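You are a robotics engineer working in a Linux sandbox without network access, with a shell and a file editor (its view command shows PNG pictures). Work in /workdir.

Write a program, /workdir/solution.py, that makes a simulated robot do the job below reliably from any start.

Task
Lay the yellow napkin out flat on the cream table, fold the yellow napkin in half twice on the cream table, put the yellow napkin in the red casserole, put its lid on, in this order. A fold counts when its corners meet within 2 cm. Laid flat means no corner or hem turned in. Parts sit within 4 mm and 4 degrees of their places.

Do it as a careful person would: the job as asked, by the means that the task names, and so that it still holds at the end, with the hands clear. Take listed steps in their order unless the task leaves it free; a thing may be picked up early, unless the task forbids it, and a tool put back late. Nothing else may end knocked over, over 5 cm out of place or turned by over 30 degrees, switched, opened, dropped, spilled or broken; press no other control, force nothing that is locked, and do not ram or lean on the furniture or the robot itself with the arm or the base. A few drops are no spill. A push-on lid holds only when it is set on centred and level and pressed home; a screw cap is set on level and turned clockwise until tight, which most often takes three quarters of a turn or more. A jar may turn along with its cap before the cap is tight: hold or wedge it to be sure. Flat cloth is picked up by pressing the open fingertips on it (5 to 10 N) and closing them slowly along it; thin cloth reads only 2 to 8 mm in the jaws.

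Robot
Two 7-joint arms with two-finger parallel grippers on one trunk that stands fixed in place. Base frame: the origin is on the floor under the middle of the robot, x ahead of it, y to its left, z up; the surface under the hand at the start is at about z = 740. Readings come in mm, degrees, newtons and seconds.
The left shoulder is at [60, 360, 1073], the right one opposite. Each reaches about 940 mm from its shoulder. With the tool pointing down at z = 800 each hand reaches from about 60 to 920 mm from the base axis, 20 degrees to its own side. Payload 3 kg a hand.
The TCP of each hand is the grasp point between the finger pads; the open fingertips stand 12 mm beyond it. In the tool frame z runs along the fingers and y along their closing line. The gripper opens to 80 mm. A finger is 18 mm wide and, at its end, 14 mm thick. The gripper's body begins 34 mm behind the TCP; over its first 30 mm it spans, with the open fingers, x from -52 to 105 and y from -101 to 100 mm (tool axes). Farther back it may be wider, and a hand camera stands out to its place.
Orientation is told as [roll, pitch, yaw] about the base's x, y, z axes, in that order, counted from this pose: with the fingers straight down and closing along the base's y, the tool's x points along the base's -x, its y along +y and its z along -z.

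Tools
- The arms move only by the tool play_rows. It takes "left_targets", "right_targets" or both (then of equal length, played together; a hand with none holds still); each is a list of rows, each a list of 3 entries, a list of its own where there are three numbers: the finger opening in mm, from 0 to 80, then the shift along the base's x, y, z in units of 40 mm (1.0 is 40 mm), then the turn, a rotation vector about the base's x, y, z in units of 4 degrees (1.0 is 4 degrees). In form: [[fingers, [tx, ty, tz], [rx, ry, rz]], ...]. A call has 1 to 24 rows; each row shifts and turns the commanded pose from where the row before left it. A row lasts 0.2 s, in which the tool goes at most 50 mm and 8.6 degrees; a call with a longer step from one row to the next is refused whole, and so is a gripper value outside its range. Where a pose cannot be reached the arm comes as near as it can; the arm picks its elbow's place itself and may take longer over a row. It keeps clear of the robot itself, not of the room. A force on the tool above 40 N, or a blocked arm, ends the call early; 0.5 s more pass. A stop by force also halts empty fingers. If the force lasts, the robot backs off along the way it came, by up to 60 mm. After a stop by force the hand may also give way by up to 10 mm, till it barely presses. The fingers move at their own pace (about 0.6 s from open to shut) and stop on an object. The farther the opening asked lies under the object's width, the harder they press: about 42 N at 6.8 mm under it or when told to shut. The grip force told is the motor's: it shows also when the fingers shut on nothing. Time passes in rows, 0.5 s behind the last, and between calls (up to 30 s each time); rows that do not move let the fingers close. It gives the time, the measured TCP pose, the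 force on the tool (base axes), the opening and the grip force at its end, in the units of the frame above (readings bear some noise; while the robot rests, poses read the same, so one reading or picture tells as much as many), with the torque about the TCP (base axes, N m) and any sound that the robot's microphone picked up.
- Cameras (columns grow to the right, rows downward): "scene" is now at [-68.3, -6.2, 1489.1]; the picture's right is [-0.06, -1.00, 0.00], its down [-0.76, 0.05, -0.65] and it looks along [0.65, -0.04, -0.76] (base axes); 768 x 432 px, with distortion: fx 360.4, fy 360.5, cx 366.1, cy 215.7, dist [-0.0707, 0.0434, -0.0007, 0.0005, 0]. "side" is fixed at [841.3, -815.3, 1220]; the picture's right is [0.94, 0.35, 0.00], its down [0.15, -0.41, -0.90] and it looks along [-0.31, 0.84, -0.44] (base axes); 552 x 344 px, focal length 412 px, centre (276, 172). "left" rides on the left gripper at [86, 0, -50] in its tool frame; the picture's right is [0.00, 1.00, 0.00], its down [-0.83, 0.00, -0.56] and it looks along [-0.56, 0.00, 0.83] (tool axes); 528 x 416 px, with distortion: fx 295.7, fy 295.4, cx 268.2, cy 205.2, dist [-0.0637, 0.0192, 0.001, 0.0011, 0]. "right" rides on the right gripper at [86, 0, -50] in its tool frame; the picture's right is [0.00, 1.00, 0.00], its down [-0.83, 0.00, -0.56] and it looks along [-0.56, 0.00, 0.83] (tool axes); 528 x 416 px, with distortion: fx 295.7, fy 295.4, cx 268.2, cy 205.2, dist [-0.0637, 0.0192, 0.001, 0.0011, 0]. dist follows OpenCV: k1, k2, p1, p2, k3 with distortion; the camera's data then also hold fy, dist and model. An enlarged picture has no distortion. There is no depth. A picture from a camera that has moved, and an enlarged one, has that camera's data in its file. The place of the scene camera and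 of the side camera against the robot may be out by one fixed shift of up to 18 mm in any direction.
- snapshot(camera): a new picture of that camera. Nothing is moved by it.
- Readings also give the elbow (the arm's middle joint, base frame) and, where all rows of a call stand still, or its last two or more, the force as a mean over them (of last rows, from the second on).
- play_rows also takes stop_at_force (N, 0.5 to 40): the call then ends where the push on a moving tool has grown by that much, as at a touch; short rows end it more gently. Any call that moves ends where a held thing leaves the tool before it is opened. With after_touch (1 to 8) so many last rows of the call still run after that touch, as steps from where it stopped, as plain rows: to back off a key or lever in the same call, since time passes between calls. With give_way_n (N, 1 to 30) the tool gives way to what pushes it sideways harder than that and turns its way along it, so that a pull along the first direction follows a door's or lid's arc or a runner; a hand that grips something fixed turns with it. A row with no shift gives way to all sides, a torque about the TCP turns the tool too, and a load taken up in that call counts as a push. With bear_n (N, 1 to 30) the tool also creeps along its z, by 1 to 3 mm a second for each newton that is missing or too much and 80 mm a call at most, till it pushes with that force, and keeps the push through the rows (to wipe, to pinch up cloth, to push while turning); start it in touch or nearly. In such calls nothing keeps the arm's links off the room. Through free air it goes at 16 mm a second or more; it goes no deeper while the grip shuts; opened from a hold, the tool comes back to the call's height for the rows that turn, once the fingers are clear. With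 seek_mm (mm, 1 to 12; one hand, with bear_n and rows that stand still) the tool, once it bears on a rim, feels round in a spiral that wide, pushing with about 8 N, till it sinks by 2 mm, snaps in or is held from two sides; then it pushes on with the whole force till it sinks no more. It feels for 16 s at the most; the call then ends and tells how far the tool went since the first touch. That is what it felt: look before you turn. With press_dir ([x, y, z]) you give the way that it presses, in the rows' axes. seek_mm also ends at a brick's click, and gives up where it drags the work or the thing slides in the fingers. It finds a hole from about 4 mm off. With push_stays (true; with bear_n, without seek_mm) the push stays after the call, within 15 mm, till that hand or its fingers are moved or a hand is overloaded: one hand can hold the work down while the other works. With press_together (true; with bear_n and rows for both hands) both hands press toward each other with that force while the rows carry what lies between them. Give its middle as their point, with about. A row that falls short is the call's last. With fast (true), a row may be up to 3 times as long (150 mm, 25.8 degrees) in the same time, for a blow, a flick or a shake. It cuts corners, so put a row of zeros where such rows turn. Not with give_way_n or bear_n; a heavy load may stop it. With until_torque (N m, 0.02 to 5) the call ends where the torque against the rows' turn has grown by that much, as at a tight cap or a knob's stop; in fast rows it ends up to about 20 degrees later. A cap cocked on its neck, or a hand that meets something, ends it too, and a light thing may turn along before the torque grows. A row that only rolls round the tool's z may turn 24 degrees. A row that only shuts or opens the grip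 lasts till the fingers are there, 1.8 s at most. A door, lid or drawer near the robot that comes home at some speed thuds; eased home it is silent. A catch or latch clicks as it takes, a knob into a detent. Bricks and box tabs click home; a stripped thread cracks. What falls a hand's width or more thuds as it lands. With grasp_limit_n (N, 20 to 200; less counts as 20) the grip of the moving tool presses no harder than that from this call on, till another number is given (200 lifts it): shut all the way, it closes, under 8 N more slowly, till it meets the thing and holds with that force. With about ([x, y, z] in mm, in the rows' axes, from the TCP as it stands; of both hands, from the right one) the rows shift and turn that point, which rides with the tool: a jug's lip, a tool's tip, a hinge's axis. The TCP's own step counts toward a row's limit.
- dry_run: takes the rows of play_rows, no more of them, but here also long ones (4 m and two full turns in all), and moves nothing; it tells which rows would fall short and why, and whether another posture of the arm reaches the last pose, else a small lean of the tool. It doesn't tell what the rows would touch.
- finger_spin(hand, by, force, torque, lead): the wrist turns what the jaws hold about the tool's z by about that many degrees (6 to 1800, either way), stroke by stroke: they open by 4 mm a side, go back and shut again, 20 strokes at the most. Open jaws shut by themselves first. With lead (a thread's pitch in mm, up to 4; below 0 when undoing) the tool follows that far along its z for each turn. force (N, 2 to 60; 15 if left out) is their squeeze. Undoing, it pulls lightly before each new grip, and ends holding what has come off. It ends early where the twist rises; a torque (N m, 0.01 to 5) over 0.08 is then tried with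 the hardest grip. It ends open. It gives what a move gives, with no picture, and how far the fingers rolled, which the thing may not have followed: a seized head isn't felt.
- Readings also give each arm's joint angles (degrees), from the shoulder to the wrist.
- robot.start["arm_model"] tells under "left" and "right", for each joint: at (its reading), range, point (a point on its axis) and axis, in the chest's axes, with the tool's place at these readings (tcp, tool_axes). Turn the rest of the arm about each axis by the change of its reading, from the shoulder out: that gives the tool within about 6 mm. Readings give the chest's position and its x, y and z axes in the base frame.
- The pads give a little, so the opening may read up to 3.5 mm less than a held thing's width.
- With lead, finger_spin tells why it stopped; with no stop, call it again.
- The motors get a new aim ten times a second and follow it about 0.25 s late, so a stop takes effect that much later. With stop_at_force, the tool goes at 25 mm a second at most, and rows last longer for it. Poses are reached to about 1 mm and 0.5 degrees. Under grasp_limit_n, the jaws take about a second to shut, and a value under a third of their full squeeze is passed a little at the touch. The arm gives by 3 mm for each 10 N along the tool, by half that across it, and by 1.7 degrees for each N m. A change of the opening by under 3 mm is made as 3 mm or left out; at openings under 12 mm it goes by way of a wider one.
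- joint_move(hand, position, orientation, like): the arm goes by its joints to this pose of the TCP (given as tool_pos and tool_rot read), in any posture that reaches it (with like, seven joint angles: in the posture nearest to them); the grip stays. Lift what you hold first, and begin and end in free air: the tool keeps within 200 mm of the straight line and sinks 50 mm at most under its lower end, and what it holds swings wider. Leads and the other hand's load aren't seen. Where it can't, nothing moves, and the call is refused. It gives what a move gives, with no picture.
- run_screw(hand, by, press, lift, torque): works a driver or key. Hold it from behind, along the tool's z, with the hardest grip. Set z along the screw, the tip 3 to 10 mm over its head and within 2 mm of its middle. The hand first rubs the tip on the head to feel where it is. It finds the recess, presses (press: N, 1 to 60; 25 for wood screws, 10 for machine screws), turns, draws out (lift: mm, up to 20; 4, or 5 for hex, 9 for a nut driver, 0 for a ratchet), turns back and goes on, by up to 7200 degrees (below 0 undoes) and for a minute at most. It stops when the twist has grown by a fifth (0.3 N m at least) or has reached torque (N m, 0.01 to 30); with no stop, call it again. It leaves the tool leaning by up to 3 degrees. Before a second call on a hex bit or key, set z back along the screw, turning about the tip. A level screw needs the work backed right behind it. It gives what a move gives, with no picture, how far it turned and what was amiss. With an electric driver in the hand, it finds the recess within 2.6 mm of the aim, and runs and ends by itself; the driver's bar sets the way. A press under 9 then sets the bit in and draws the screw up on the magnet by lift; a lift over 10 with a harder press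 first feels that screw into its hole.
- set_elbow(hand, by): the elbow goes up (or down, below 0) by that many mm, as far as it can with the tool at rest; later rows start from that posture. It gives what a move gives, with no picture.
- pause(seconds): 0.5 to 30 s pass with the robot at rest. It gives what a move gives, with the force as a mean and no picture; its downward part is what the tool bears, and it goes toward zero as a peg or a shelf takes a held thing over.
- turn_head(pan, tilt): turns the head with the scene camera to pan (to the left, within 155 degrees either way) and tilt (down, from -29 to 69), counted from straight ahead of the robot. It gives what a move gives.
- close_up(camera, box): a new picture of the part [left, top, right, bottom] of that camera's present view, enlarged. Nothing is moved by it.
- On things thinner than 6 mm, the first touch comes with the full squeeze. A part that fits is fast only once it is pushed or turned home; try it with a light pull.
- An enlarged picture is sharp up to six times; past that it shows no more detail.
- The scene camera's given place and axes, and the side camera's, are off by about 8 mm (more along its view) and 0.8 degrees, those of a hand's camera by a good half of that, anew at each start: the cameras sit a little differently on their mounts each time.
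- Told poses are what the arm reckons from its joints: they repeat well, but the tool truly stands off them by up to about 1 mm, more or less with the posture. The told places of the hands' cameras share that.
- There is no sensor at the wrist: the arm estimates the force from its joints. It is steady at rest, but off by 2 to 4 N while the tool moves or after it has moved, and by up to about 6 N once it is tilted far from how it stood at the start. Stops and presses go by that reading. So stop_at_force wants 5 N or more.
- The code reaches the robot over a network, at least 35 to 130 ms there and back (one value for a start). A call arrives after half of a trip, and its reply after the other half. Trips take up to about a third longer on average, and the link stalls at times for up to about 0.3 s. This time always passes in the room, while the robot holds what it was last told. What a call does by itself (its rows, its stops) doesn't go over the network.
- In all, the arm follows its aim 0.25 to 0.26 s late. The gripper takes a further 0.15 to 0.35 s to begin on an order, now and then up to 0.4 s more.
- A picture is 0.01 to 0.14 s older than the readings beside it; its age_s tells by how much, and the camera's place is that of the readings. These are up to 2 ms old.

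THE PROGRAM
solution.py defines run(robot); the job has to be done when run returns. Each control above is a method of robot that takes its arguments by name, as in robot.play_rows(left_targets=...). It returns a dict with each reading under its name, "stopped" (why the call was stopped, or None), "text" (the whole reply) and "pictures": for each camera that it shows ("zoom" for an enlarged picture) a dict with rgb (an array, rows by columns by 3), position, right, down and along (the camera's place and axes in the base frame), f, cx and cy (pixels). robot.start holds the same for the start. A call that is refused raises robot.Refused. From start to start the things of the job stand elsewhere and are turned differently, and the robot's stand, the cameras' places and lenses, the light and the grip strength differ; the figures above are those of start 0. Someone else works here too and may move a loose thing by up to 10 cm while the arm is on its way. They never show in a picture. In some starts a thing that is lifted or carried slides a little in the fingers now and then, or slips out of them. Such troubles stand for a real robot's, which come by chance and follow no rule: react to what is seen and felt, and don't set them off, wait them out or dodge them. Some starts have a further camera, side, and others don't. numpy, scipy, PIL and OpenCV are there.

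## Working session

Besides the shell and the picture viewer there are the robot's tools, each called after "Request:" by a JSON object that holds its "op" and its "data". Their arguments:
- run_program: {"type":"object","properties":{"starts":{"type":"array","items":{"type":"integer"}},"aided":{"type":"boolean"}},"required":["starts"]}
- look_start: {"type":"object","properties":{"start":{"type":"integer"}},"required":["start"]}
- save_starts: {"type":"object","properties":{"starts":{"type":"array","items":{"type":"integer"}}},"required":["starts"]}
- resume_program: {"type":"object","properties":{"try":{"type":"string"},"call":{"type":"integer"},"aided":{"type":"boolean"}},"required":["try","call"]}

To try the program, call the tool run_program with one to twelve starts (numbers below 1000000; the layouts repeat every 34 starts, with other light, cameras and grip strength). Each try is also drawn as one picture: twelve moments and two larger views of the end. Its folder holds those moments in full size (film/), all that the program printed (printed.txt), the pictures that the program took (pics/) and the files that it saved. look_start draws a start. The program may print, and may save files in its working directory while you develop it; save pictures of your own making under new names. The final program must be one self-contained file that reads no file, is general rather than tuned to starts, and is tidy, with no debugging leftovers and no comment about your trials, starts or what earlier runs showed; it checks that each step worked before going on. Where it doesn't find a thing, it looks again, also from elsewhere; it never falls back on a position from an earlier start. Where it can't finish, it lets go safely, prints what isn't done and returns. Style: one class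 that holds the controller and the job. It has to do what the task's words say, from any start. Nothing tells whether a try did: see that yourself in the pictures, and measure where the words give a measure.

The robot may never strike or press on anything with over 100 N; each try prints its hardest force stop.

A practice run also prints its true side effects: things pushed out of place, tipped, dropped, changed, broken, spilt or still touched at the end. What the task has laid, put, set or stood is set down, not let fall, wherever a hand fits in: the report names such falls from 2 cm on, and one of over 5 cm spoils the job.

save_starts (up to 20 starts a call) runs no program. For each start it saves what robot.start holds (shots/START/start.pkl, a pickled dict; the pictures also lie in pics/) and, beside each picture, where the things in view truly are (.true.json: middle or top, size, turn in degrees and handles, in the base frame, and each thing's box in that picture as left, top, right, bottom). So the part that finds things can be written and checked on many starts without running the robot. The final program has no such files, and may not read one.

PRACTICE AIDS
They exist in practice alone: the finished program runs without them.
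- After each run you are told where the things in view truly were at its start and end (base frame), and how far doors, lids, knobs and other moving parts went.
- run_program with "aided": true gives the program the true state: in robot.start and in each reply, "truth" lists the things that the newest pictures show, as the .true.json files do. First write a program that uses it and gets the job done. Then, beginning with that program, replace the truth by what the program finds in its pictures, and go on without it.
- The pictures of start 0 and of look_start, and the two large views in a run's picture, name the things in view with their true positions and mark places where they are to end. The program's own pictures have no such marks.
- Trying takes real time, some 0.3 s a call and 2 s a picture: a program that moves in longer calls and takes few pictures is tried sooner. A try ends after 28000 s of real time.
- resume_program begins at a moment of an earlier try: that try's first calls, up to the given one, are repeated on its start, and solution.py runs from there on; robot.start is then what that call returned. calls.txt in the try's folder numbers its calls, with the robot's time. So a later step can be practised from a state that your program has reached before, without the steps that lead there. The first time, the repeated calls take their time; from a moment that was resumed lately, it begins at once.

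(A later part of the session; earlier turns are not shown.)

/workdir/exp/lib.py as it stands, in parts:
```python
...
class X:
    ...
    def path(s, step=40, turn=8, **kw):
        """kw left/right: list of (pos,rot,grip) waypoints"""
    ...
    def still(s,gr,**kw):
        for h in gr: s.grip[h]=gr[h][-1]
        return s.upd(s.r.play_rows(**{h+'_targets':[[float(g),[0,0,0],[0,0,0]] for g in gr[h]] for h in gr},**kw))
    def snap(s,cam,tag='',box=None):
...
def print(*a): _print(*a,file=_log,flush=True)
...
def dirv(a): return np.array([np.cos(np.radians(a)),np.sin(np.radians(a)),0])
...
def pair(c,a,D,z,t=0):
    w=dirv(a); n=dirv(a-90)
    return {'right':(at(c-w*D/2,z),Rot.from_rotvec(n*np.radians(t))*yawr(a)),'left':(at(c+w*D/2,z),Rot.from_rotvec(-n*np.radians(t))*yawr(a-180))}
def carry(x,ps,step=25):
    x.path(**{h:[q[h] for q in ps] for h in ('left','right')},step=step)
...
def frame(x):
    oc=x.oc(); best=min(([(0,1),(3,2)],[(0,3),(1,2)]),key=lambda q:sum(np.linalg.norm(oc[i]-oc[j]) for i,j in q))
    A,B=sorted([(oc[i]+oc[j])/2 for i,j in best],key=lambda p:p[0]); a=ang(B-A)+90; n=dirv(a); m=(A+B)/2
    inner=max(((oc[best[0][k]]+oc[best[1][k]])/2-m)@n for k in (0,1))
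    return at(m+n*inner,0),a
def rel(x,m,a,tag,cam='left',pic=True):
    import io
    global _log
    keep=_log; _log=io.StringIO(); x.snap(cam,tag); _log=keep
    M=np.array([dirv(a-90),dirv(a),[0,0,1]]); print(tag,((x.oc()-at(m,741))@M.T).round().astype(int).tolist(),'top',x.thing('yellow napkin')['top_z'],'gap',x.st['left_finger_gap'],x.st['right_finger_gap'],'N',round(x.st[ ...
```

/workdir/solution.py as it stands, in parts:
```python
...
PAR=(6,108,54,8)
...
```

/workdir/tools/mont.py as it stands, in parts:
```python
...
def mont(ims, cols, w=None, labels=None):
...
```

View /workdir/view/m0.png

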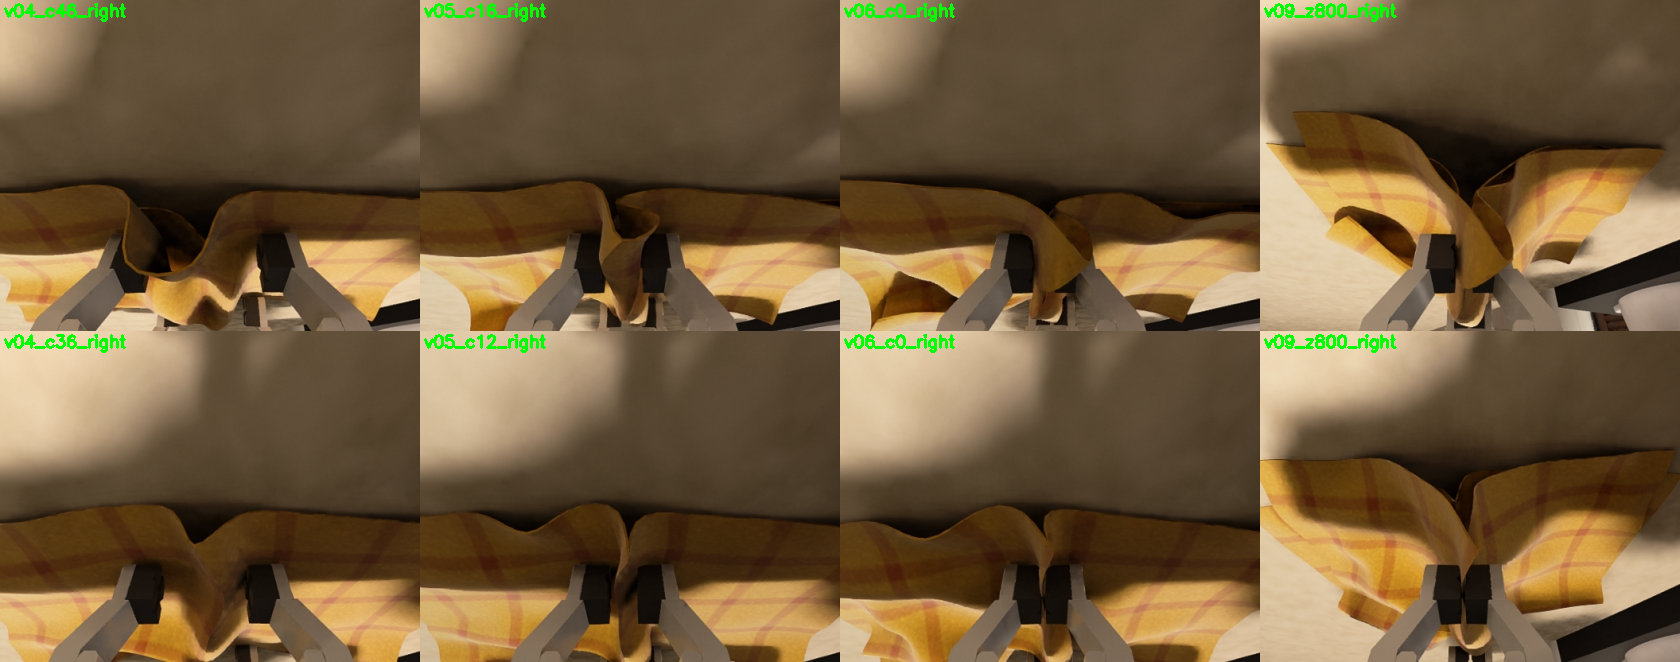

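```bash
cd /workdir; ls; cat exp/lib.py
```

```text
exp
pics
runs
shots
solution.py
start0
tools
view
import numpy as np, cv2, pickle, time
from scipy.spatial.transform import Rotation as Rot, Slerp
np.set_printoptions(precision=1, suppress=True, linewidth=200)
def rpy(r,p,y): return Rot.from_euler('xyz',[r,p,y],degrees=True)
def yawr(y): return rpy(0,0,y)
class X:
    def __init__(s, robot):
        s.r=robot; s.st=robot.start; s.truth=robot.start.get('truth'); s.n=0
        s.grip={h:min(80,round(s.st[h+'_finger_gap'])) for h in ('left','right')}
        for h in s.grip:
            if s.st[h+'_grasp_force']>5: s.grip[h]=0
            if s.grip[h]>78: s.grip[h]=80
    def upd(s,o):
        if 'left_tool_pos' in o: s.st=o
        if o.get('truth'): s.truth=o['truth']
        return o
    def thing(s,name):
        t=s.truth['things'] if isinstance(s.truth,dict) else s.truth
        for th in t:
            if th['name']==name: return th
    def pos(s,h): return np.array(s.st[h+'_tool_pos'],float)
    def rot(s,h): return rpy(*s.st[h+'_tool_rot'])
    def show(s,tag,h=None):
        for k in ([h] if h else ['left','right']):
            print(tag,k[0],round(s.st['t']),s.pos(k).round().astype(int).tolist(),'F',np.round(s.st[k+'_force']).astype(int).tolist(),'gap',s.st[k+'_finger_gap'],round(s.st[k+'_grasp_force']),(s.st['stopped'] or '')[:70])
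    def path(s, step=40, turn=8, **kw):
        """kw left/right: list of (pos,rot,grip) waypoints"""
        W={h:kw.pop(h) for h in ('left','right') if h in kw}
        rows={h:[] for h in W}
        cur={h:(s.pos(h),s.rot(h)) for h in W}
        for i in range(len(next(iter(W.values())))):
            seg={}
            for h in W:
                p,R,g=(tuple(W[h][i])+(None,None))[:3]
                p=cur[h][0] if p is None else np.array(p,float); R=cur[h][1] if R is None else R
                if g is not None: s.grip[h]=g
                seg[h]=(p-cur[h][0],np.degrees((R*cur[h][1].inv()).as_rotvec()))
                cur[h]=(p,R)
            n=max(1,int(np.ceil(max(max(np.linalg.norm(d)/step,np.linalg.norm(w)/turn) for d,w in seg.values())-1e-6)))
            for h,(d,w) in seg.items():
                rows[h]+=[[float(s.grip[h]),(d/n/40).tolist(),(w/n/4).tolist()]]*n
        N=len(next(iter(rows.values())))
        for a in range(0,N,24):
            o=s.upd(s.r.play_rows(**{h+'_targets':rows[h][a:a+24] for h in rows},**kw))
            if o['stopped']: print('STOP',o['stopped']); break
            extra=[l for l in o['text'].split('\n') if not l.startswith(('t:','left_','right_','chest','head','left joints','right joints','stops so far'))]
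            if extra: print('NOTE',extra[0][:200])
        return o
    def go(s,h,p=None,R=None,g=None,**kw): return s.path(**{h:[(p,R,g)]},**kw)
    def still(s,gr,**kw):
        for h in gr: s.grip[h]=gr[h][-1]
        return s.upd(s.r.play_rows(**{h+'_targets':[[float(g),[0,0,0],[0,0,0]] for g in gr[h]] for h in gr},**kw))
    def snap(s,cam,tag='',box=None):
        o=s.r.snapshot(camera=cam) if box is None else s.r.close_up(camera=cam,box=box)
        s.upd(o)
        p=list(o['pictures'].values())[0]
        s.n+=1
        cv2.imwrite(f'v{s.n:02d}_{tag}_{cam}.png',np.ascontiguousarray(p['rgb'][...,::-1]))
        pickle.dump((p,s.truth),open(f'v{s.n:02d}_{tag}_{cam}.pkl','wb'))
        n=s.thing('yellow napkin') if s.truth else None
        if n: print('  snap',s.n,tag,cam,np.array(n['own_corners']).astype(int).tolist(),'top',n['top_z'],'open',n['lies_open'])
        return p
    def oc(s): return np.array(s.thing('yellow napkin')['own_corners'],float)
    def pinch(s,h,p,yaw,gap=40,f=7,R=None,zs=757,steps=None):
        R=yawr(yaw) if R is None else R
        s.path(**{h:[([p[0],p[1],max(800,min(s.pos(h)[2],850))],R,gap),([p[0],p[1],zs+12],R,gap)]})
        s.go(h,[p[0],p[1],zs],R)
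        s.still({h:[gap]*3},bear_n=f); s.show('bear',h)
        s.still({h:steps or [gap*.66,gap*.33,0,0]},bear_n=f); s.show('closed',h)
    def look(s,h,c,tag,z=1020):
        s.path(**{h:[(s.pos(h)+[0,0,60],None,80),([c[0]-130,c[1],z],yawr(0),80)]})
        return s.snap(h,tag)
def unit(v):
    v=np.array([v[0],v[1],0.]); return v/np.linalg.norm(v)
def ang(v): return np.degrees(np.arctan2(v[1],v[0]))
def wrap(a,m=180,c=0): return (a-c+m/2)%m-m/2+c
def at(p,z): return np.array([p[0],p[1],z],float)
IDX= {(736, 67): 0, (775, 61): 1, (730, 27): 2, (771, -47): 3, (742, 46): 4, (789, -56): 5, (753, 4): 6, (786, -94): 7, (722, 110): 8, (769, 87): 9, (713, 100): 10, (733, 42): 11, (721, 108): 12, (763, -71): 13, (731, -25): 14, (795, 36): 15, (738, 91): 16, (733, 17): 17, (707, 17): 18, (795, 153): 19, (751, 80): 20, (719, 99): 21, (819, 113): 22, (707, 50): 23, (715, 78): 24, (765, 23): 25, (793, 101): 26, (784, -72): 27, (724, 94): 28, (738, -52): 29, (747, 3): 30, (755, 93): 31, (732, 89): 32, (738, 7): 33}
def index(x):
    c=x.thing('red casserole lid')['centre']
    return IDX[min(IDX,key=lambda k:abs(k[0]-c[0])+abs(k[1]-c[1]))]
_log=open('log.txt','w')
_print=print
def print(*a): _print(*a,file=_log,flush=True)
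def fwd(yaw,pitch=-80): return rpy(0,pitch,yaw)
SH={'left':np.array([60,360,1073.]),'right':np.array([60,-360,1073.])}
def wd(h,p,R):
    z=R.apply([0,0,-1]); v=SH[h]-(np.array(p,float)-207*z); a=v@z
    return np.hypot(np.linalg.norm(v-a*z)-88,a)
def lean(h,p,R,axis=None):
    o=unit(np.array(p,float)-SH[h]); ax=np.array([o[1],-o[0],0])
    if axis is not None: ax=axis*np.sign(axis@ax)
    for t in range(0,46):
        Q=Rot.from_rotvec(np.radians(t)*ax)*R
        if wd(h,p,Q)<706: break
    return Q
def W(h,p,R,g=None): return (p,lean(h,p,R),g)
def dirv(a): return np.array([np.cos(np.radians(a)),np.sin(np.radians(a)),0])
def spreadc(oc): return round(max(np.linalg.norm(a-b) for a in oc for b in oc))
def sides(oc):
    o=np.argsort(oc[:,0]); near=sorted(o[:2],key=lambda i:oc[i][1]); far=sorted(o[2:],key=lambda i:oc[i][1])
    return near,far
class Fail(Exception): pass
def pinch2(x,P,gap=52,f=7,tries=3,slow=0,both=True,z0=757,need=0.8):
    x.path(**{h:[(at(p,max(800,min(x.pos(h)[2],860))),R,gap),(at(p,z0+12),R,gap)] for h,(p,R) in P.items()})
    for t in range(tries):
        x.path(**{h:[(at(p,z0),R,gap)] for h,(p,R) in P.items()})
        for H in ([list(P)] if both else [[h] for h in P]):
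            x.still({h:[gap]*3 for h in H},bear_n=f)
            x.still({h:(list(range(gap-slow,11,-slow)) if slow else [])+[0,0] for h in H},bear_n=f)
            for h in H: x.show('closed',h)
        x.path(**{h:[(at(p,z0+11),R)] for h,(p,R) in P.items()},step=15)
        P={h:v for h,v in P.items() if x.st[h+'_finger_gap']<need}
        if not P: return True
        gap=min(80,gap+7); f+=2; slow=6
        x.path(**{h:[(at(p,775),R,gap),(None,R,gap)] for h,(p,R) in P.items()})
    raise Fail('pinch')
def over(x,c,tag,z=1060):
    x.path(left=[(x.pos('left')+[0,0,80],None),([max(c[0]-95,330),c[1],z],yawr(0),80)],right=[(x.pos('right')+[0,0,80],None),([450,c[1]-420,980],yawr(0),80)])
    x.snap('left',tag)
def unpinch(x,out,gaps,pull,f=5):
    x.path(**{h:[(at(x.pos(h),756),None)] for h in out})
    x.still({h:[0]*3 for h in out},bear_n=f); x.show('pressed')
    x.path(**{h:[(x.pos(h)+out[h]*gaps[h]/2*k/4,None,gaps[h]*k/4) for k in (1,2,3,4)]+[(x.pos(h)+out[h]*gaps[h]/2+pull[h],None)] for h in out},step=8,bear_n=f); x.show('opened')
def pair(c,a,D,z,t=0):
    w=dirv(a); n=dirv(a-90)
    return {'right':(at(c-w*D/2,z),Rot.from_rotvec(n*np.radians(t))*yawr(a)),'left':(at(c+w*D/2,z),Rot.from_rotvec(-n*np.radians(t))*yawr(a-180))}
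def carry(x,ps,step=25):
    x.path(**{h:[q[h] for q in ps] for h in ('left','right')},step=step)
def release(x,n):
    x.path(**{h:[(None,None,30),(None,None,30),(x.pos(h)+n*10+[0,0,30],None)] for h in ('left','right')})
def grab_tip(x,h):
    s=1 if h=='left' else -1; o='right' if h=='left' else 'left'
    x.upd(x.r.pause(seconds=1.0)); x.snap(h,'hang')
    oc=x.oc(); tip=oc[np.argmin(oc[:,2])]; L=np.linalg.norm(tip-x.pos(o)); print('L',round(L))
    R=fwd(-90*s); a=R.apply([0,0,-1]); g=tip+[0,0,22]+a*4
    x.path(**{h:[(g-a*80,R,80),(g,R,80)]},step=30)
    x.still({h:[0,0]}); x.show('grab',h)
    return L,g
def taut(x,d=40,f=6,back=2):
    w=x.pos('left')-x.pos('right'); w/=np.linalg.norm(w)
    x.go('left',x.pos('left')+w*d,step=5,stop_at_force=f)
    x.go('left',x.pos('left')-w*back); x.show('taut','left')
    return np.linalg.norm(x.pos('left')-x.pos('right'))

def laydown(x,x1,s,hang,Rr,Rl,y0,D,step=30):
    P=[(-hang-30,hang+40),(-hang+10,hang+8),(-hang+45,hang-22),(-35,42),(0,14)]
    way=[(x1+s*a,752+b) for a,b in P]
    x.path(left=[([way[0][0],y0+D,way[0][1]],Rl)],right=[W('right',[way[0][0],y0,way[0][1]],Rr)],step=20)
    x.path(left=[([a,y0+D,b],Rl) for a,b in way[1:]],right=[W('right',[a,y0,b],Rr) for a,b in way[1:]],step=step)

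def triangle(x,C):
    oc=x.oc(); d=unit(oc[3]-oc[1]); e=np.array([-d[1],d[0],0]); h='right'
    p=oc[1]+d*33+e*4
    pinch2(x,{h:(p,yawr(ang(d)-90))},gap=36,f=7)
    x.path(right=[(at(p,800),None),([520,-250,1150],None),([520,-60,1310],yawr(0))],
       left=[(None,None),([540,300,1050],yawr(-90)),([540,160,980],fwd(-90))],step=40)
    for t in range(3):
        L,g=grab_tip(x,'left')
        D=L-22; y0=C[1]+235; x0=C[0]-80
        P=[(x0+275,1060),(x0+265,1010),(x0+190,940),(x0+50,790),(x0,764)]
        x.path(left=[([500,g[1]+150,1030],fwd(-90,-45)),([480,D/2+40,1100],yawr(-90))]+[([a,y0+D,b],None) for a,b in P],
               right=[([500,-90,1220],None),([480,-D/2+40,1100],yawr(0))]+[W('right',[a,y0,b],yawr(0)) for a,b in P],step=35)
        x.still({'left':[36]*2})
        x.path(left=[(x.pos('left')+[0,0,100],None),([x0+20,y0+D/2+60,1000],yawr(0),80)])
        x.snap('left','tri')
        if x.oc()[:,0].max()>x0+150: return
        x.path(right=[([400,y0-60,1150],None),([520,-60,1310],yawr(0))],left=[([500,y0+D/2+60,1050],yawr(-90)),([540,260,980],fwd(-90))]); x.go('left',[540,160,980])
def spread(x,C,pull=30):
    oc=x.oc(); i=0 if oc[0][0]>oc[2][0] else 2
    e=unit(oc[i]-oc[1]); n=np.array([e[1],-e[0],0])
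    p=oc[i]-e*20-n*40
    pinch2(x,{'left':(p,yawr(ang(e)-180))},gap=54,f=6)
    y0=C[1]+240; x1=540; D=215; Rl=yawr(-90); Rr=yawr(45)
    x.path(left=[(at(p,850),None),([400,y0+D,1050],Rl)],right=[(x.pos('right')+[0,0,90],None),W('right',[400,y0,1050],Rr)],step=30)
    taut(x,50); D=x.pos('left')[1]-x.pos('right')[1]
    laydown(x,x1,1,245,Rr,Rl,y0,D)
    unpinch(x,{'left':dirv(0),'right':dirv(-45)},{'left':52,'right':36},{'left':np.array([pull,0,0]),'right':np.array([pull+8,-2,0])})
    over(x,[x1-70,y0+D/2],'flat')
def midfold(x,C,a2=30,inset=25):
    oc=x.oc(); near,far=sides(oc)
    A=(oc[near[0]]+oc[far[0]])/2; B=(oc[near[1]]+oc[far[1]])/2; a=ang(B-A); c=(A+B)/2; D=np.linalg.norm((B-A)[:2])-2*inset
    pinch2(x,pair(c,a,D,0),gap=54,f=6)
    c2=np.array([470,C[1]+295,0]); n=dirv(a2+90); e=c2+n*60
    carry(x,[pair(c,a,D,850),pair(c,a,D,935),pair(e-n*155,a2,D,935)]); x.upd(x.r.pause(seconds=1)); x.snap('scene','hangf1',box=[150,120,390,320])
    carry(x,[pair(e-n*125,a2,D,897),pair(e-n*25,a2,D,787),pair(e,a2,D,762)])
    release(x,n); over(x,c2,'fold1'); oc=x.oc(); print('gaps along,across',[(round((oc[i]-oc[j])@dirv(a2)),round((oc[i]-oc[j])@n)) for i,j in zip(near,far)])
    return near,far,n
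def fold2(x,C,near,far,n,tilt=12,D=104,gap=76,f=7):
    oc=x.oc(); A=(oc[near[0]]+oc[far[0]])/2; B=(oc[near[1]]+oc[far[1]])/2; a=ang(B-A)+90; n=dirv(a)
    inner=max((oc[near].mean(0)-(A+B)/2)@n,(oc[far].mean(0)-(A+B)/2)@n)
    c=(A+B)/2+n*(inner+20+D/2)
    x.path(**{h:[(p,R,gap)] for h,(p,R) in pair(c,a,D+70,880,tilt).items()})
    carry(x,[pair(c,a,D,800,tilt)])
    pinch2(x,pair(c,a,D,0,tilt),gap=gap,f=f,slow=6,z0=760)
    c3=np.array([490,C[1]+280,0]); n=dirv(0); e=c3+n*45
    carry(x,[pair(c,a,D,850,tilt),pair(c,a,D,935,tilt),pair(e-n*145,90,D,930,tilt)]); x.upd(x.r.pause(seconds=1)); x.show('hang'); x.snap('scene','hangf2',box=[150,120,390,320])
    carry(x,[pair(e-n*115,90,D,885,tilt),pair(e-n*25,90,D,789,tilt),pair(e,90,D,765,tilt)])
    release(x,n); carry(x,[pair(e+n*10,90,D+100,850,tilt)]); over(x,c3,'fold2',1000); print('spread',spreadc(x.oc()))
    return c3
def stow(x,C,c3,tilt=12,D=104,gap=60):
    n=dirv(0); edge=x.oc()[:,0].mean()+143; pin=np.array([edge-42,c3[1],0]); c=pin+n*gap/2
    x.path(**{h:[(p,R,gap)] for h,(p,R) in pair(c,90,D+70,880,tilt).items()})
    carry(x,[pair(c,90,D,800,tilt),pair(c,90,D,762,tilt)])
    x.still({'left':[gap]*3,'right':[gap]*3},bear_n=5); x.show('bear')
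    G=list(range(gap-6,11,-6))+[0,0]
    x.path(**{h:[(x.pos(h)-n*(gap-g)/2,None,g) for g in G] for h in ('left','right')},bear_n=5); x.show('closed')
    e=C+n*28
    carry(x,[pair(pin,90,D,800,tilt),pair(pin-n*60,90,D,880,tilt),pair(pin-n*60,90,D,970,tilt),pair(e-n*100,90,D,970,tilt)]); x.upd(x.r.pause(seconds=1)); x.show('hang'); x.snap('scene','hangc',box=[250,120,490,320])
    carry(x,[pair(e-n*100,90,D,895,tilt),pair(e-n*85,90,D,872,tilt),pair(e-n*15,90,D,803,tilt),pair(e,90,D,794,tilt)]); x.show('down')
    x.path(**{h:[(None,None,26),(None,None,26),(x.pos(h)+n*35+[0,0,5],None),(x.pos(h)+n*35+[0,0,70],None)] for h in ('left','right')},step=15)
    carry(x,[pair(e,90,D+150,900,tilt)]); over(x,C,'in',1000); print('spread',spreadc(x.oc()))
def frame(x):
    oc=x.oc(); best=min(([(0,1),(3,2)],[(0,3),(1,2)]),key=lambda q:sum(np.linalg.norm(oc[i]-oc[j]) for i,j in q))
    A,B=sorted([(oc[i]+oc[j])/2 for i,j in best],key=lambda p:p[0]); a=ang(B-A)+90; n=dirv(a); m=(A+B)/2
    inner=max(((oc[best[0][k]]+oc[best[1][k]])/2-m)@n for k in (0,1))
    return at(m+n*inner,0),a
def rel(x,m,a,tag,cam='left',pic=True):
    import io
    global _log
    keep=_log; _log=io.StringIO(); x.snap(cam,tag); _log=keep
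    M=np.array([dirv(a-90),dirv(a),[0,0,1]]); print(tag,((x.oc()-at(m,741))@M.T).round().astype(int).tolist(),'top',x.thing('yellow napkin')['top_z'],'gap',x.st['left_finger_gap'],x.st['right_finger_gap'],'N',round(x.st['left_grasp_force']),round(x.st['right_grasp_force']),'z',x.pos('left')[2],x.pos('right')[2])
```

```bash
cd /workdir; cat exp/e15.py; echo ------; cat exp/e16.py; echo -----; cat tools/rep.sh; cat tools/geo.py; cat tools/orth.py; cat tools/mont.py
```

```text
def run(robot):
    x=X(robot); t0=time.time()
    k=index(x); C=np.array(x.thing('red casserole')['centre'])
    try:
        triangle(x,C); spread(x,C)
        near,far,n=midfold(x,C)
        c3=fold2(x,C,near,far,n); stow(x,C,c3)
    except Fail as e: print('FAIL',e)
    print('wall',time.time()-t0)
------
def run(robot):
    x=X(robot); x.snap('left','s'); m,a=frame(x); n=dirv(a)
    tilt,D,gap,f=PAR
    c=m+n*(22+D/2); rel(x,m,a,'start')
    x.path(**{h:[(p,R,gap)] for h,(p,R) in pair(c,a,D+70,880,tilt).items()})
    carry(x,[pair(c,a,D,800,tilt),pair(c,a,D,770,tilt),pair(c,a,D,759,tilt)])
    B=lambda rows,**k: x.still({'left':rows,'right':rows},**k)
    B([gap]*3,bear_n=f); rel(x,m,a,'bear','right')
    G=list(range(gap-6,11,-6))
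    for part in (G[:len(G)//2],G[len(G)//2:],[0,0]):
        o=B(part,bear_n=f); rel(x,m,a,'c%d'%part[-1],'right'); 
        if o['stopped']: print('STOP')
    B([0,0,0,0]); rel(x,m,a,'wait','right')
    for z in (765,800,935):
        carry(x,[pair(c,a,D,z,tilt)],step=15); rel(x,m,a,'z%d'%z,'right')
-----
#!/bin/bash
# rep.sh RUN FROMPATTERN COLS tags...
R=$1; PAT=$2; COLS=$3; shift 3
for d in $(ls -d runs/${R}_start* | sort -V); do echo == ${d#*_}; grep -A200 "$PAT" $d/log.txt | grep -v "scene\|^opened\|as was asked\|^pressed\|^wall" | uniq | cut -c1-150; done
python3 tools/orth.py view/m0.png $COLS $(for t in "$@"; do for d in $(ls -d runs/${R}_start* | sort -V); do ls $d/*_${t}_left.pkl; done; done 2>/dev/null)
import numpy as np, cv2
def project(p, X):
    X=np.asarray(X,float); d=X-np.asarray(p['position'])
    z=d@np.asarray(p['along']); x=d@np.asarray(p['right'])/z; y=d@np.asarray(p['down'])/z
    if p.get('dist') is not None:
        k1,k2,p1,p2,k3=p['dist']; r2=x*x+y*y; r=1+k1*r2+k2*r2**2+k3*r2**3
        x,y=x*r+2*p1*x*y+p2*(r2+2*x*x), y*r+p1*(r2+2*y*y)+2*p2*x*y
    return np.stack([p['cx']+p['f']*x,p['cy']+p.get('fy',p['f'])*y],-1)
def ortho(p,c,half=250,res=1.0,z=742):
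    n=int(2*half/res)
    g=(np.arange(n)-n/2)*res
    X=np.zeros((n,n,3)); X[...,0]=c[0]-g[:,None]; X[...,1]=c[1]-g[None,:]; X[...,2]=z
    uv=project(p,X).astype(np.float32)
    return cv2.remap(np.ascontiguousarray(p['rgb'][...,::-1]),uv[...,0],uv[...,1],cv2.INTER_CUBIC)
import sys,pickle; sys.path.insert(0,'/workdir/tools')
from mont import *; from geo import *
def view(f,half=260,res=1.3):
    p,t=pickle.load(open(f,'rb'))
    t=t['things'] if isinstance(t,dict) else t
    n=[th for th in t if 'napkin' in th['name']][0]
    c=np.array(n['centre']); im=ortho(p,c,half,res)
    for i,q in enumerate(n['own_corners']):
        u=(int((half-(q[1]-c[1]))/res),int((half-(q[0]-c[0]))/res)); cv2.circle(im,u,3,(255,0,0),1); cv2.putText(im,str(i),u,0,0.5,(255,0,0),1)
    return im
if __name__=='__main__':
    fs=sys.argv[3:]
    cv2.imwrite(sys.argv[1],mont([view(f) for f in fs],int(sys.argv[2]),min(400,1800//int(sys.argv[2])),[f.split('/')[-2][4:]+' '+f.split('/')[-1][:-4] for f in fs]))
import sys, cv2, numpy as np
def mont(ims, cols, w=None, labels=None):
    if w is None: w=ims[0].shape[1]
    out=[]
    for i,im in enumerate(ims):
        h=int(round(im.shape[0]*w/im.shape[1]))
        im=cv2.resize(im,(w,h),interpolation=cv2.INTER_AREA).copy()
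        if labels: cv2.putText(im,str(labels[i]),(4,16),0,0.55,(0,255,0),2)
        out.append(im)
    H=max(o.shape[0] for o in out)
    out=[np.vstack([o,np.zeros((H-o.shape[0],w,3),np.uint8)]) for o in out]
    while len(out)%cols: out.append(np.zeros((H,w,3),np.uint8))
    return np.vstack([np.hstack(out[i:i+cols]) for i in range(0,len(out),cols)])
if __name__=='__main__':
    o,cols,w=sys.argv[1],int(sys.argv[2]),int(sys.argv[3])
    fs=sys.argv[4:]
    cv2.imwrite(o,mont([cv2.imread(f) for f in fs],cols,w,[f.split('/')[-1][:-4] for f in fs]))
```

View /workdir/start0/pics/000_scene.png

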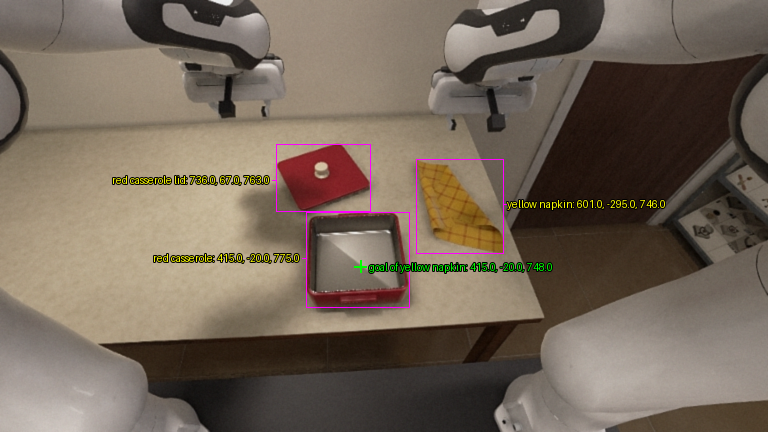

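```bash
cd /workdir; ls runs/019_start9 runs/019_start9/pics | head -60; cat runs/019_start9/printed.txt | head -30; ls shots/0 shots/0/pics; cat shots/0/pics/*scene*.true.json | head -c 3000
```

```text
runs/019_start9:
calls.txt
film
film.png
log.txt
pics
printed.txt
solution.py
v01_hang_left.pkl
v01_hang_left.png
v02_tri_left.pkl
v02_tri_left.png
v03_flat_left.pkl
v03_flat_left.png
v04_hangf1_scene.pkl
v04_hangf1_scene.png
v05_fold1_left.pkl
v05_fold1_left.png
v06_hangf2_scene.pkl
v06_hangf2_scene.png
v07_fold2_left.pkl
v07_fold2_left.png
v08_hangc_scene.pkl
v08_hangc_scene.png
v09_in_left.pkl
v09_in_left.png

runs/019_start9/pics:
000_left.json
000_left.png
000_right.json
000_right.png
000_scene.json
000_scene.png
000_side.json
000_side.png
010_left.json
010_left.png
020_left.json
020_left.png
040_left.json
040_left.png
051_zoom.json
051_zoom.png
057_left.json
057_left.png
070_zoom.json
070_zoom.png
076_left.json
076_left.png
084_zoom.json
084_zoom.png
090_left.json
090_left.png
shots/0:
pics
start.pkl

shots/0/pics:
000_left.json
000_left.png
000_left.true.json
000_right.json
000_right.png
000_right.true.json
000_scene.json
000_scene.png
000_scene.true.json
000_side.json
000_side.png
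000_side.true.json
{"time_s": 0.0, "things": [{"name": "yellow napkin", "centre": [601.0, -295.0, 746.0], "corners": [[483.0, -242.0, 745.0], [427.0, -397.0, 742.0], [759.0, -310.0, 750.0], [794.0, -228.0, 749.0]], "top_z": 768.0, "own_corners": [[530.0, -298.0, 741.0], [427.0, -397.0, 742.0], [607.0, -229.0, 748.0], [794.0, -228.0, 749.0]], "lies_open": 0.53, "box": [416, 159, 503, 253]}, {"name": "cream table", "top": [647.0, 345.0, 740.0], "size": [1560.0, 785.0], "yaw": -90.0}, {"name": "hot box", "top": [415.0, -20.0, 748.0], "size": [202.0, 202.0], "yaw": -90.0}, {"name": "red casserole lid", "centre": [736.0, 67.0, 763.0], "size": [222.0, 222.0, 46.0], "yaw": 24.0, "tilt": 0, "foot_top_z": [740.0, 786.0], "box": [276, 144, 370, 211]}, {"name": "red casserole", "centre": [415.0, -20.0, 775.0], "size": [222.0, 248.0, 70.0], "yaw": -90.0, "tilt": 0, "foot_top_z": [740.0, 810.0], "box": [306, 212, 409, 307]}]}
```

```bash
cd /workdir; cat > exp/e17.py <<'EOF'
def zs(x,m,a,tag):
    rel(x,m,a,tag,'right')
def run(robot):
    x=X(robot); x.snap('left','s'); m,a=frame(x); n=dirv(a)
    tilt,D,gap,f,gmid,dz,gend=PAR; print(PAR)
    c=m+n*(20+D/2); zs(x,m,a,'start')
    x.path(**{h:[(p,R,gap)] for h,(p,R) in pair(c,a,D+70,880,tilt).items()})
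    carry(x,[pair(c,a,D,800,tilt),pair(c,a,D,770,tilt),pair(c,a,D,759,tilt)])
    B=lambda rows,**k: x.still({'left':rows,'right':rows},**k)
    B([gap]*3,bear_n=f)
    o=B(list(range(gap-6,gmid,-6))+[gmid,gmid],bear_n=f); zs(x,m,a,'mid')
    if dz: carry(x,[pair(c,a,D,dz,tilt)],step=5); zs(x,m,a,'raised')
    B(list(range(gmid-6,13,-6))+[gend]*3); zs(x,m,a,'closed')
    for z in (785,935):
        carry(x,[pair(c,a,D,z,tilt)],step=15); zs(x,m,a,'z%d'%z)
EOF
cat > tools/mk.sh <<'EOF'
#!/bin/bash
cd /workdir; (cat exp/lib.py; echo "PAR=$2"; cat exp/$1.py) > solution.py
EOF
chmod +x tools/mk.sh; tools/mk.sh e17 "(12,104,72,6,40,760,6)"
```

```text
(no output)
```

Request:
{"op": "resume_program", "data": {"try": "runs/019_start9", "call": 42, "aided": true}}

```text
start 9: the program ran to its end; ended at 123 s after 15 calls; force stops 0; side effects: chapati cloth is still touched; picture: runs/022_start9/film.png
truly, at the start (base frame, mm): yellow napkin middle [649.0, -285.0, 746.0], its own corners [[574.0, -272.0, 741.0], [458.0, -346.0, 743.0], [669.0, -223.0, 750.0], [851.0, -261.0, 750.0]], 53% lying open; cream table top [647.0, 345.0, 740.0], turned -90.0 degrees; hot box top [415.0, -20.0, 748.0], turned -90.0 degrees; red casserole lid middle [769.0, 87.0, 763.0], turned 63.0 degrees; red casserole middle [415.0, -20.0, 775.0], turned -90.0 degrees
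truly, at the end (base frame, mm): yellow napkin middle [448.0, 307.0, 859.0], its own corners [[419.0, 288.0, 744.0], [476.0, 233.0, 794.0], [483.0, 245.0, 808.0], [447.0, 337.0, 756.0]], 13% lying open; cream table top [647.0, 345.0, 740.0], turned -90.0 degrees; hot box top [415.0, -20.0, 748.0], turned -90.0 degrees; red casserole lid middle [769.0, 87.0, 763.0], turned 63.0 degrees; red casserole middle [415.0, -20.0, 775.0], turned -90.0 degrees
```

```bash
cd /workdir; cat > tools/rv.sh <<'EOF'
#!/bin/bash
# rv.sh COLS WIDTH runs... : logs and hand pictures
C=$1; W=$2; shift 2
for r in "$@"; do cat runs/${r}_start*/log.txt | grep -v "^  snap" | cut -c1-190; done
python3 tools/mont.py view/m0.png $C $W $(for r in "$@"; do ls runs/${r}_start*/v*.png | grep -v "_s_\|_start_"; done)
EOF
chmod +x tools/rv.sh; tools/rv.sh 3 528 022
```

```text
(12, 104, 72, 6, 40, 760, 6)
start [[-143, 1, 0], [-146, -6, 1], [142, -4, 0], [147, -1, 0]] top 760.0 gap 80.0 80.0 N 0 0 z 1061.5 980.5
mid [[-129, 1, 0], [-131, -4, 1], [126, -3, 0], [136, 6, 0]] top 770.0 gap 39.3 38.9 N 2 1 z 755.7 755.5
raised [[-131, -4, 0], [-133, -9, 1], [126, -3, 0], [135, 5, 0]] top 771.0 gap 38.9 38.6 N 0 0 z 757.6 756.7
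closed [[-122, 3, 0], [-124, 2, 1], [110, -8, 0], [130, 10, 0]] top 774.0 gap 6.7 4.8 N 1 1 z 757.7 757.4
z785 [[-121, 3, 0], [-123, 2, 1], [104, -4, 0], [122, 13, 0]] top 799.0 gap 5.9 5.9 N 0 0 z 784.8 784.3
z935 [[-34, 76, 3], [-11, 0, 53], [0, 6, 66], [13, 103, 15]] top 947.0 gap 5.9 5.9 N 0 0 z 935.8 935.6
```

View /workdir/view/m0.png

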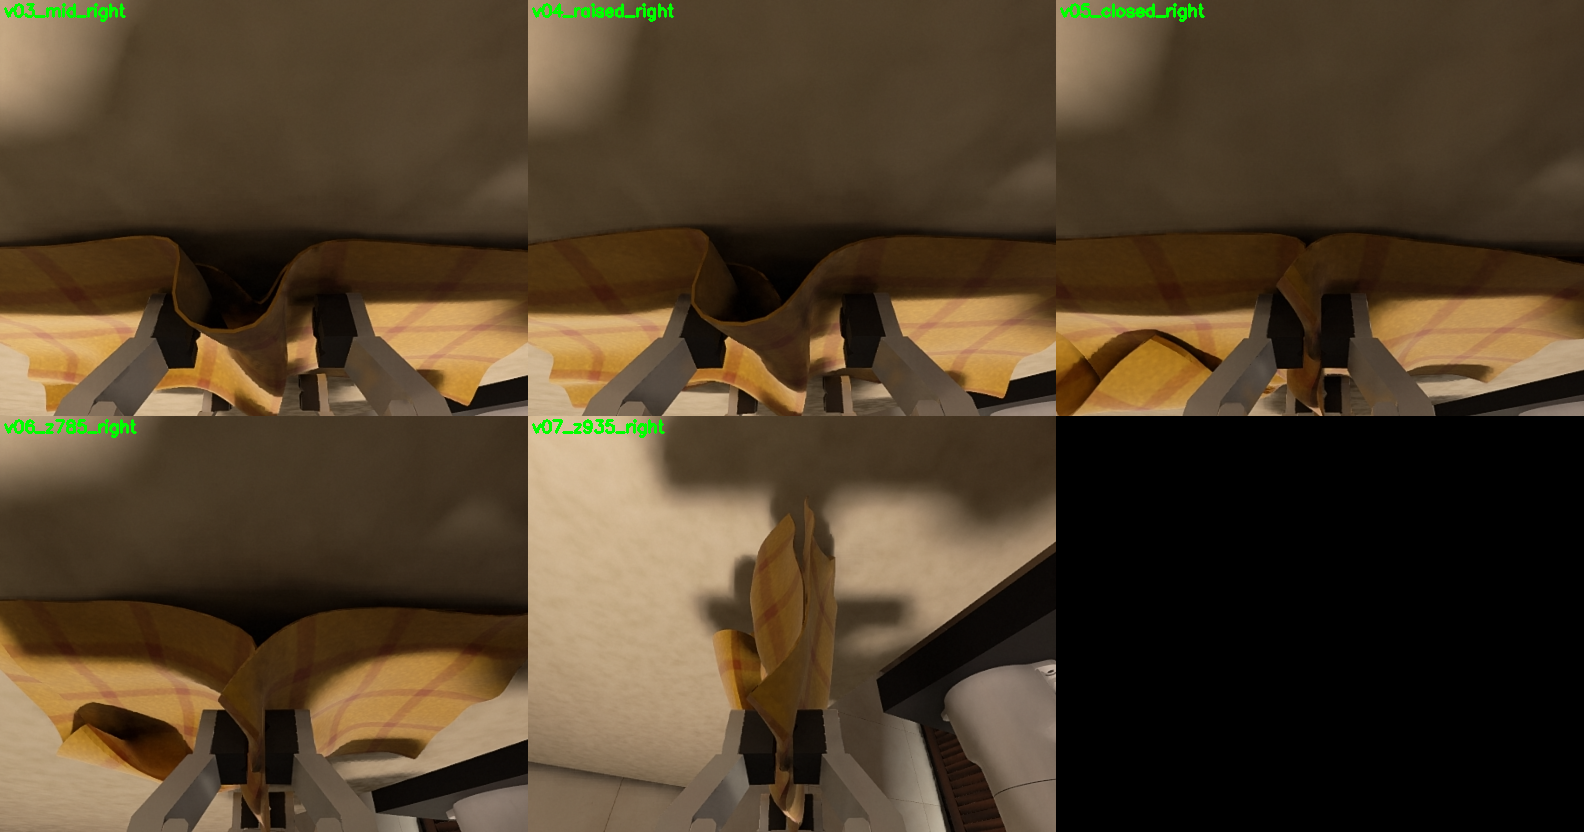

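```bash
cd /workdir; cat > exp/e18.py <<'EOF'
def run(robot):
    x=X(robot); x.snap('left','s'); m,a=frame(x); n=dirv(a)
    tilt,D,inset,gap,f,parts=PAR; print(PAR)
    c=m+n*(inset+D/2); rel(x,m,a,'start','right')
    x.path(**{h:[(p,R,gap)] for h,(p,R) in pair(c,a,D+70,880,tilt).items()})
    carry(x,[pair(c,a,D,800,tilt),pair(c,a,D,770,tilt),pair(c,a,D,759,tilt)])
    B=lambda rows,**k: x.still({'left':rows,'right':rows},**k)
    B([gap]*3,bear_n=f)
    for p in parts:
        o=B(p,bear_n=f); rel(x,m,a,'c%d'%p[-1],'right')
        if o['stopped']: print('STOP')
    for z in (785,935):
        carry(x,[pair(c,a,D,z,tilt)],step=15); rel(x,m,a,'z%d'%z,'right')
EOF
tools/mk.sh e18 "(0,124,16,80,5,[[74,68,62,56,50,44],[38,32,26],[20,14],[0,0]])"
```

```text
(no output)
```

Request:
{"op": "resume_program", "data": {"try": "runs/019_start9", "call": 42, "aided": true}}

```text
start 9: the program ran to its end; ended at 123 s after 17 calls; force stops 0; side effects: chapati cloth is still touched; picture: runs/023_start9/film.png
truly, at the start (base frame, mm): yellow napkin middle [649.0, -285.0, 746.0], its own corners [[574.0, -272.0, 741.0], [458.0, -346.0, 743.0], [669.0, -223.0, 750.0], [851.0, -261.0, 750.0]], 53% lying open; cream table top [647.0, 345.0, 740.0], turned -90.0 degrees; hot box top [415.0, -20.0, 748.0], turned -90.0 degrees; red casserole lid middle [769.0, 87.0, 763.0], turned 63.0 degrees; red casserole middle [415.0, -20.0, 775.0], turned -90.0 degrees
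truly, at the end (base frame, mm): yellow napkin middle [457.0, 295.0, 869.0], its own corners [[478.0, 243.0, 799.0], [473.0, 244.0, 795.0], [505.0, 228.0, 818.0], [494.0, 247.0, 794.0]], 10% lying open; cream table top [647.0, 345.0, 740.0], turned -90.0 degrees; hot box top [415.0, -20.0, 748.0], turned -90.0 degrees; red casserole lid middle [769.0, 87.0, 763.0], turned 63.0 degrees; red casserole middle [415.0, -20.0, 775.0], turned -90.0 degrees
```

```bash
cd /workdir; tools/mk.sh e18 "(0,124,16,44,10,[[38,32],[26],[20,14],[0,0]])"
```

```text
(no output)
```

Request:
{"op": "resume_program", "data": {"try": "runs/019_start9", "call": 42, "aided": true}}

```text
start 9: the program ran to its end; ended at 116 s after 17 calls; force stops 0; side effects: chapati cloth is still touched; picture: runs/024_start9/film.png
truly, at the start (base frame, mm): yellow napkin middle [649.0, -285.0, 746.0], its own corners [[574.0, -272.0, 741.0], [458.0, -346.0, 743.0], [669.0, -223.0, 750.0], [851.0, -261.0, 750.0]], 53% lying open; cream table top [647.0, 345.0, 740.0], turned -90.0 degrees; hot box top [415.0, -20.0, 748.0], turned -90.0 degrees; red casserole lid middle [769.0, 87.0, 763.0], turned 63.0 degrees; red casserole middle [415.0, -20.0, 775.0], turned -90.0 degrees
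truly, at the end (base frame, mm): yellow napkin middle [430.0, 331.0, 831.0], its own corners [[382.0, 354.0, 741.0], [419.0, 311.0, 746.0], [443.0, 352.0, 756.0], [473.0, 339.0, 741.0]], 14% lying open; cream table top [647.0, 345.0, 740.0], turned -90.0 degrees; hot box top [415.0, -20.0, 748.0], turned -90.0 degrees; red casserole lid middle [769.0, 87.0, 763.0], turned 63.0 degrees; red casserole middle [415.0, -20.0, 775.0], turned -90.0 degrees
```

```bash
cd /workdir; tools/mk.sh e18 "(0,124,16,64,12,[[58,52,46,40],[34,28],[22,16],[0,0]])"
```

```text
(no output)
```

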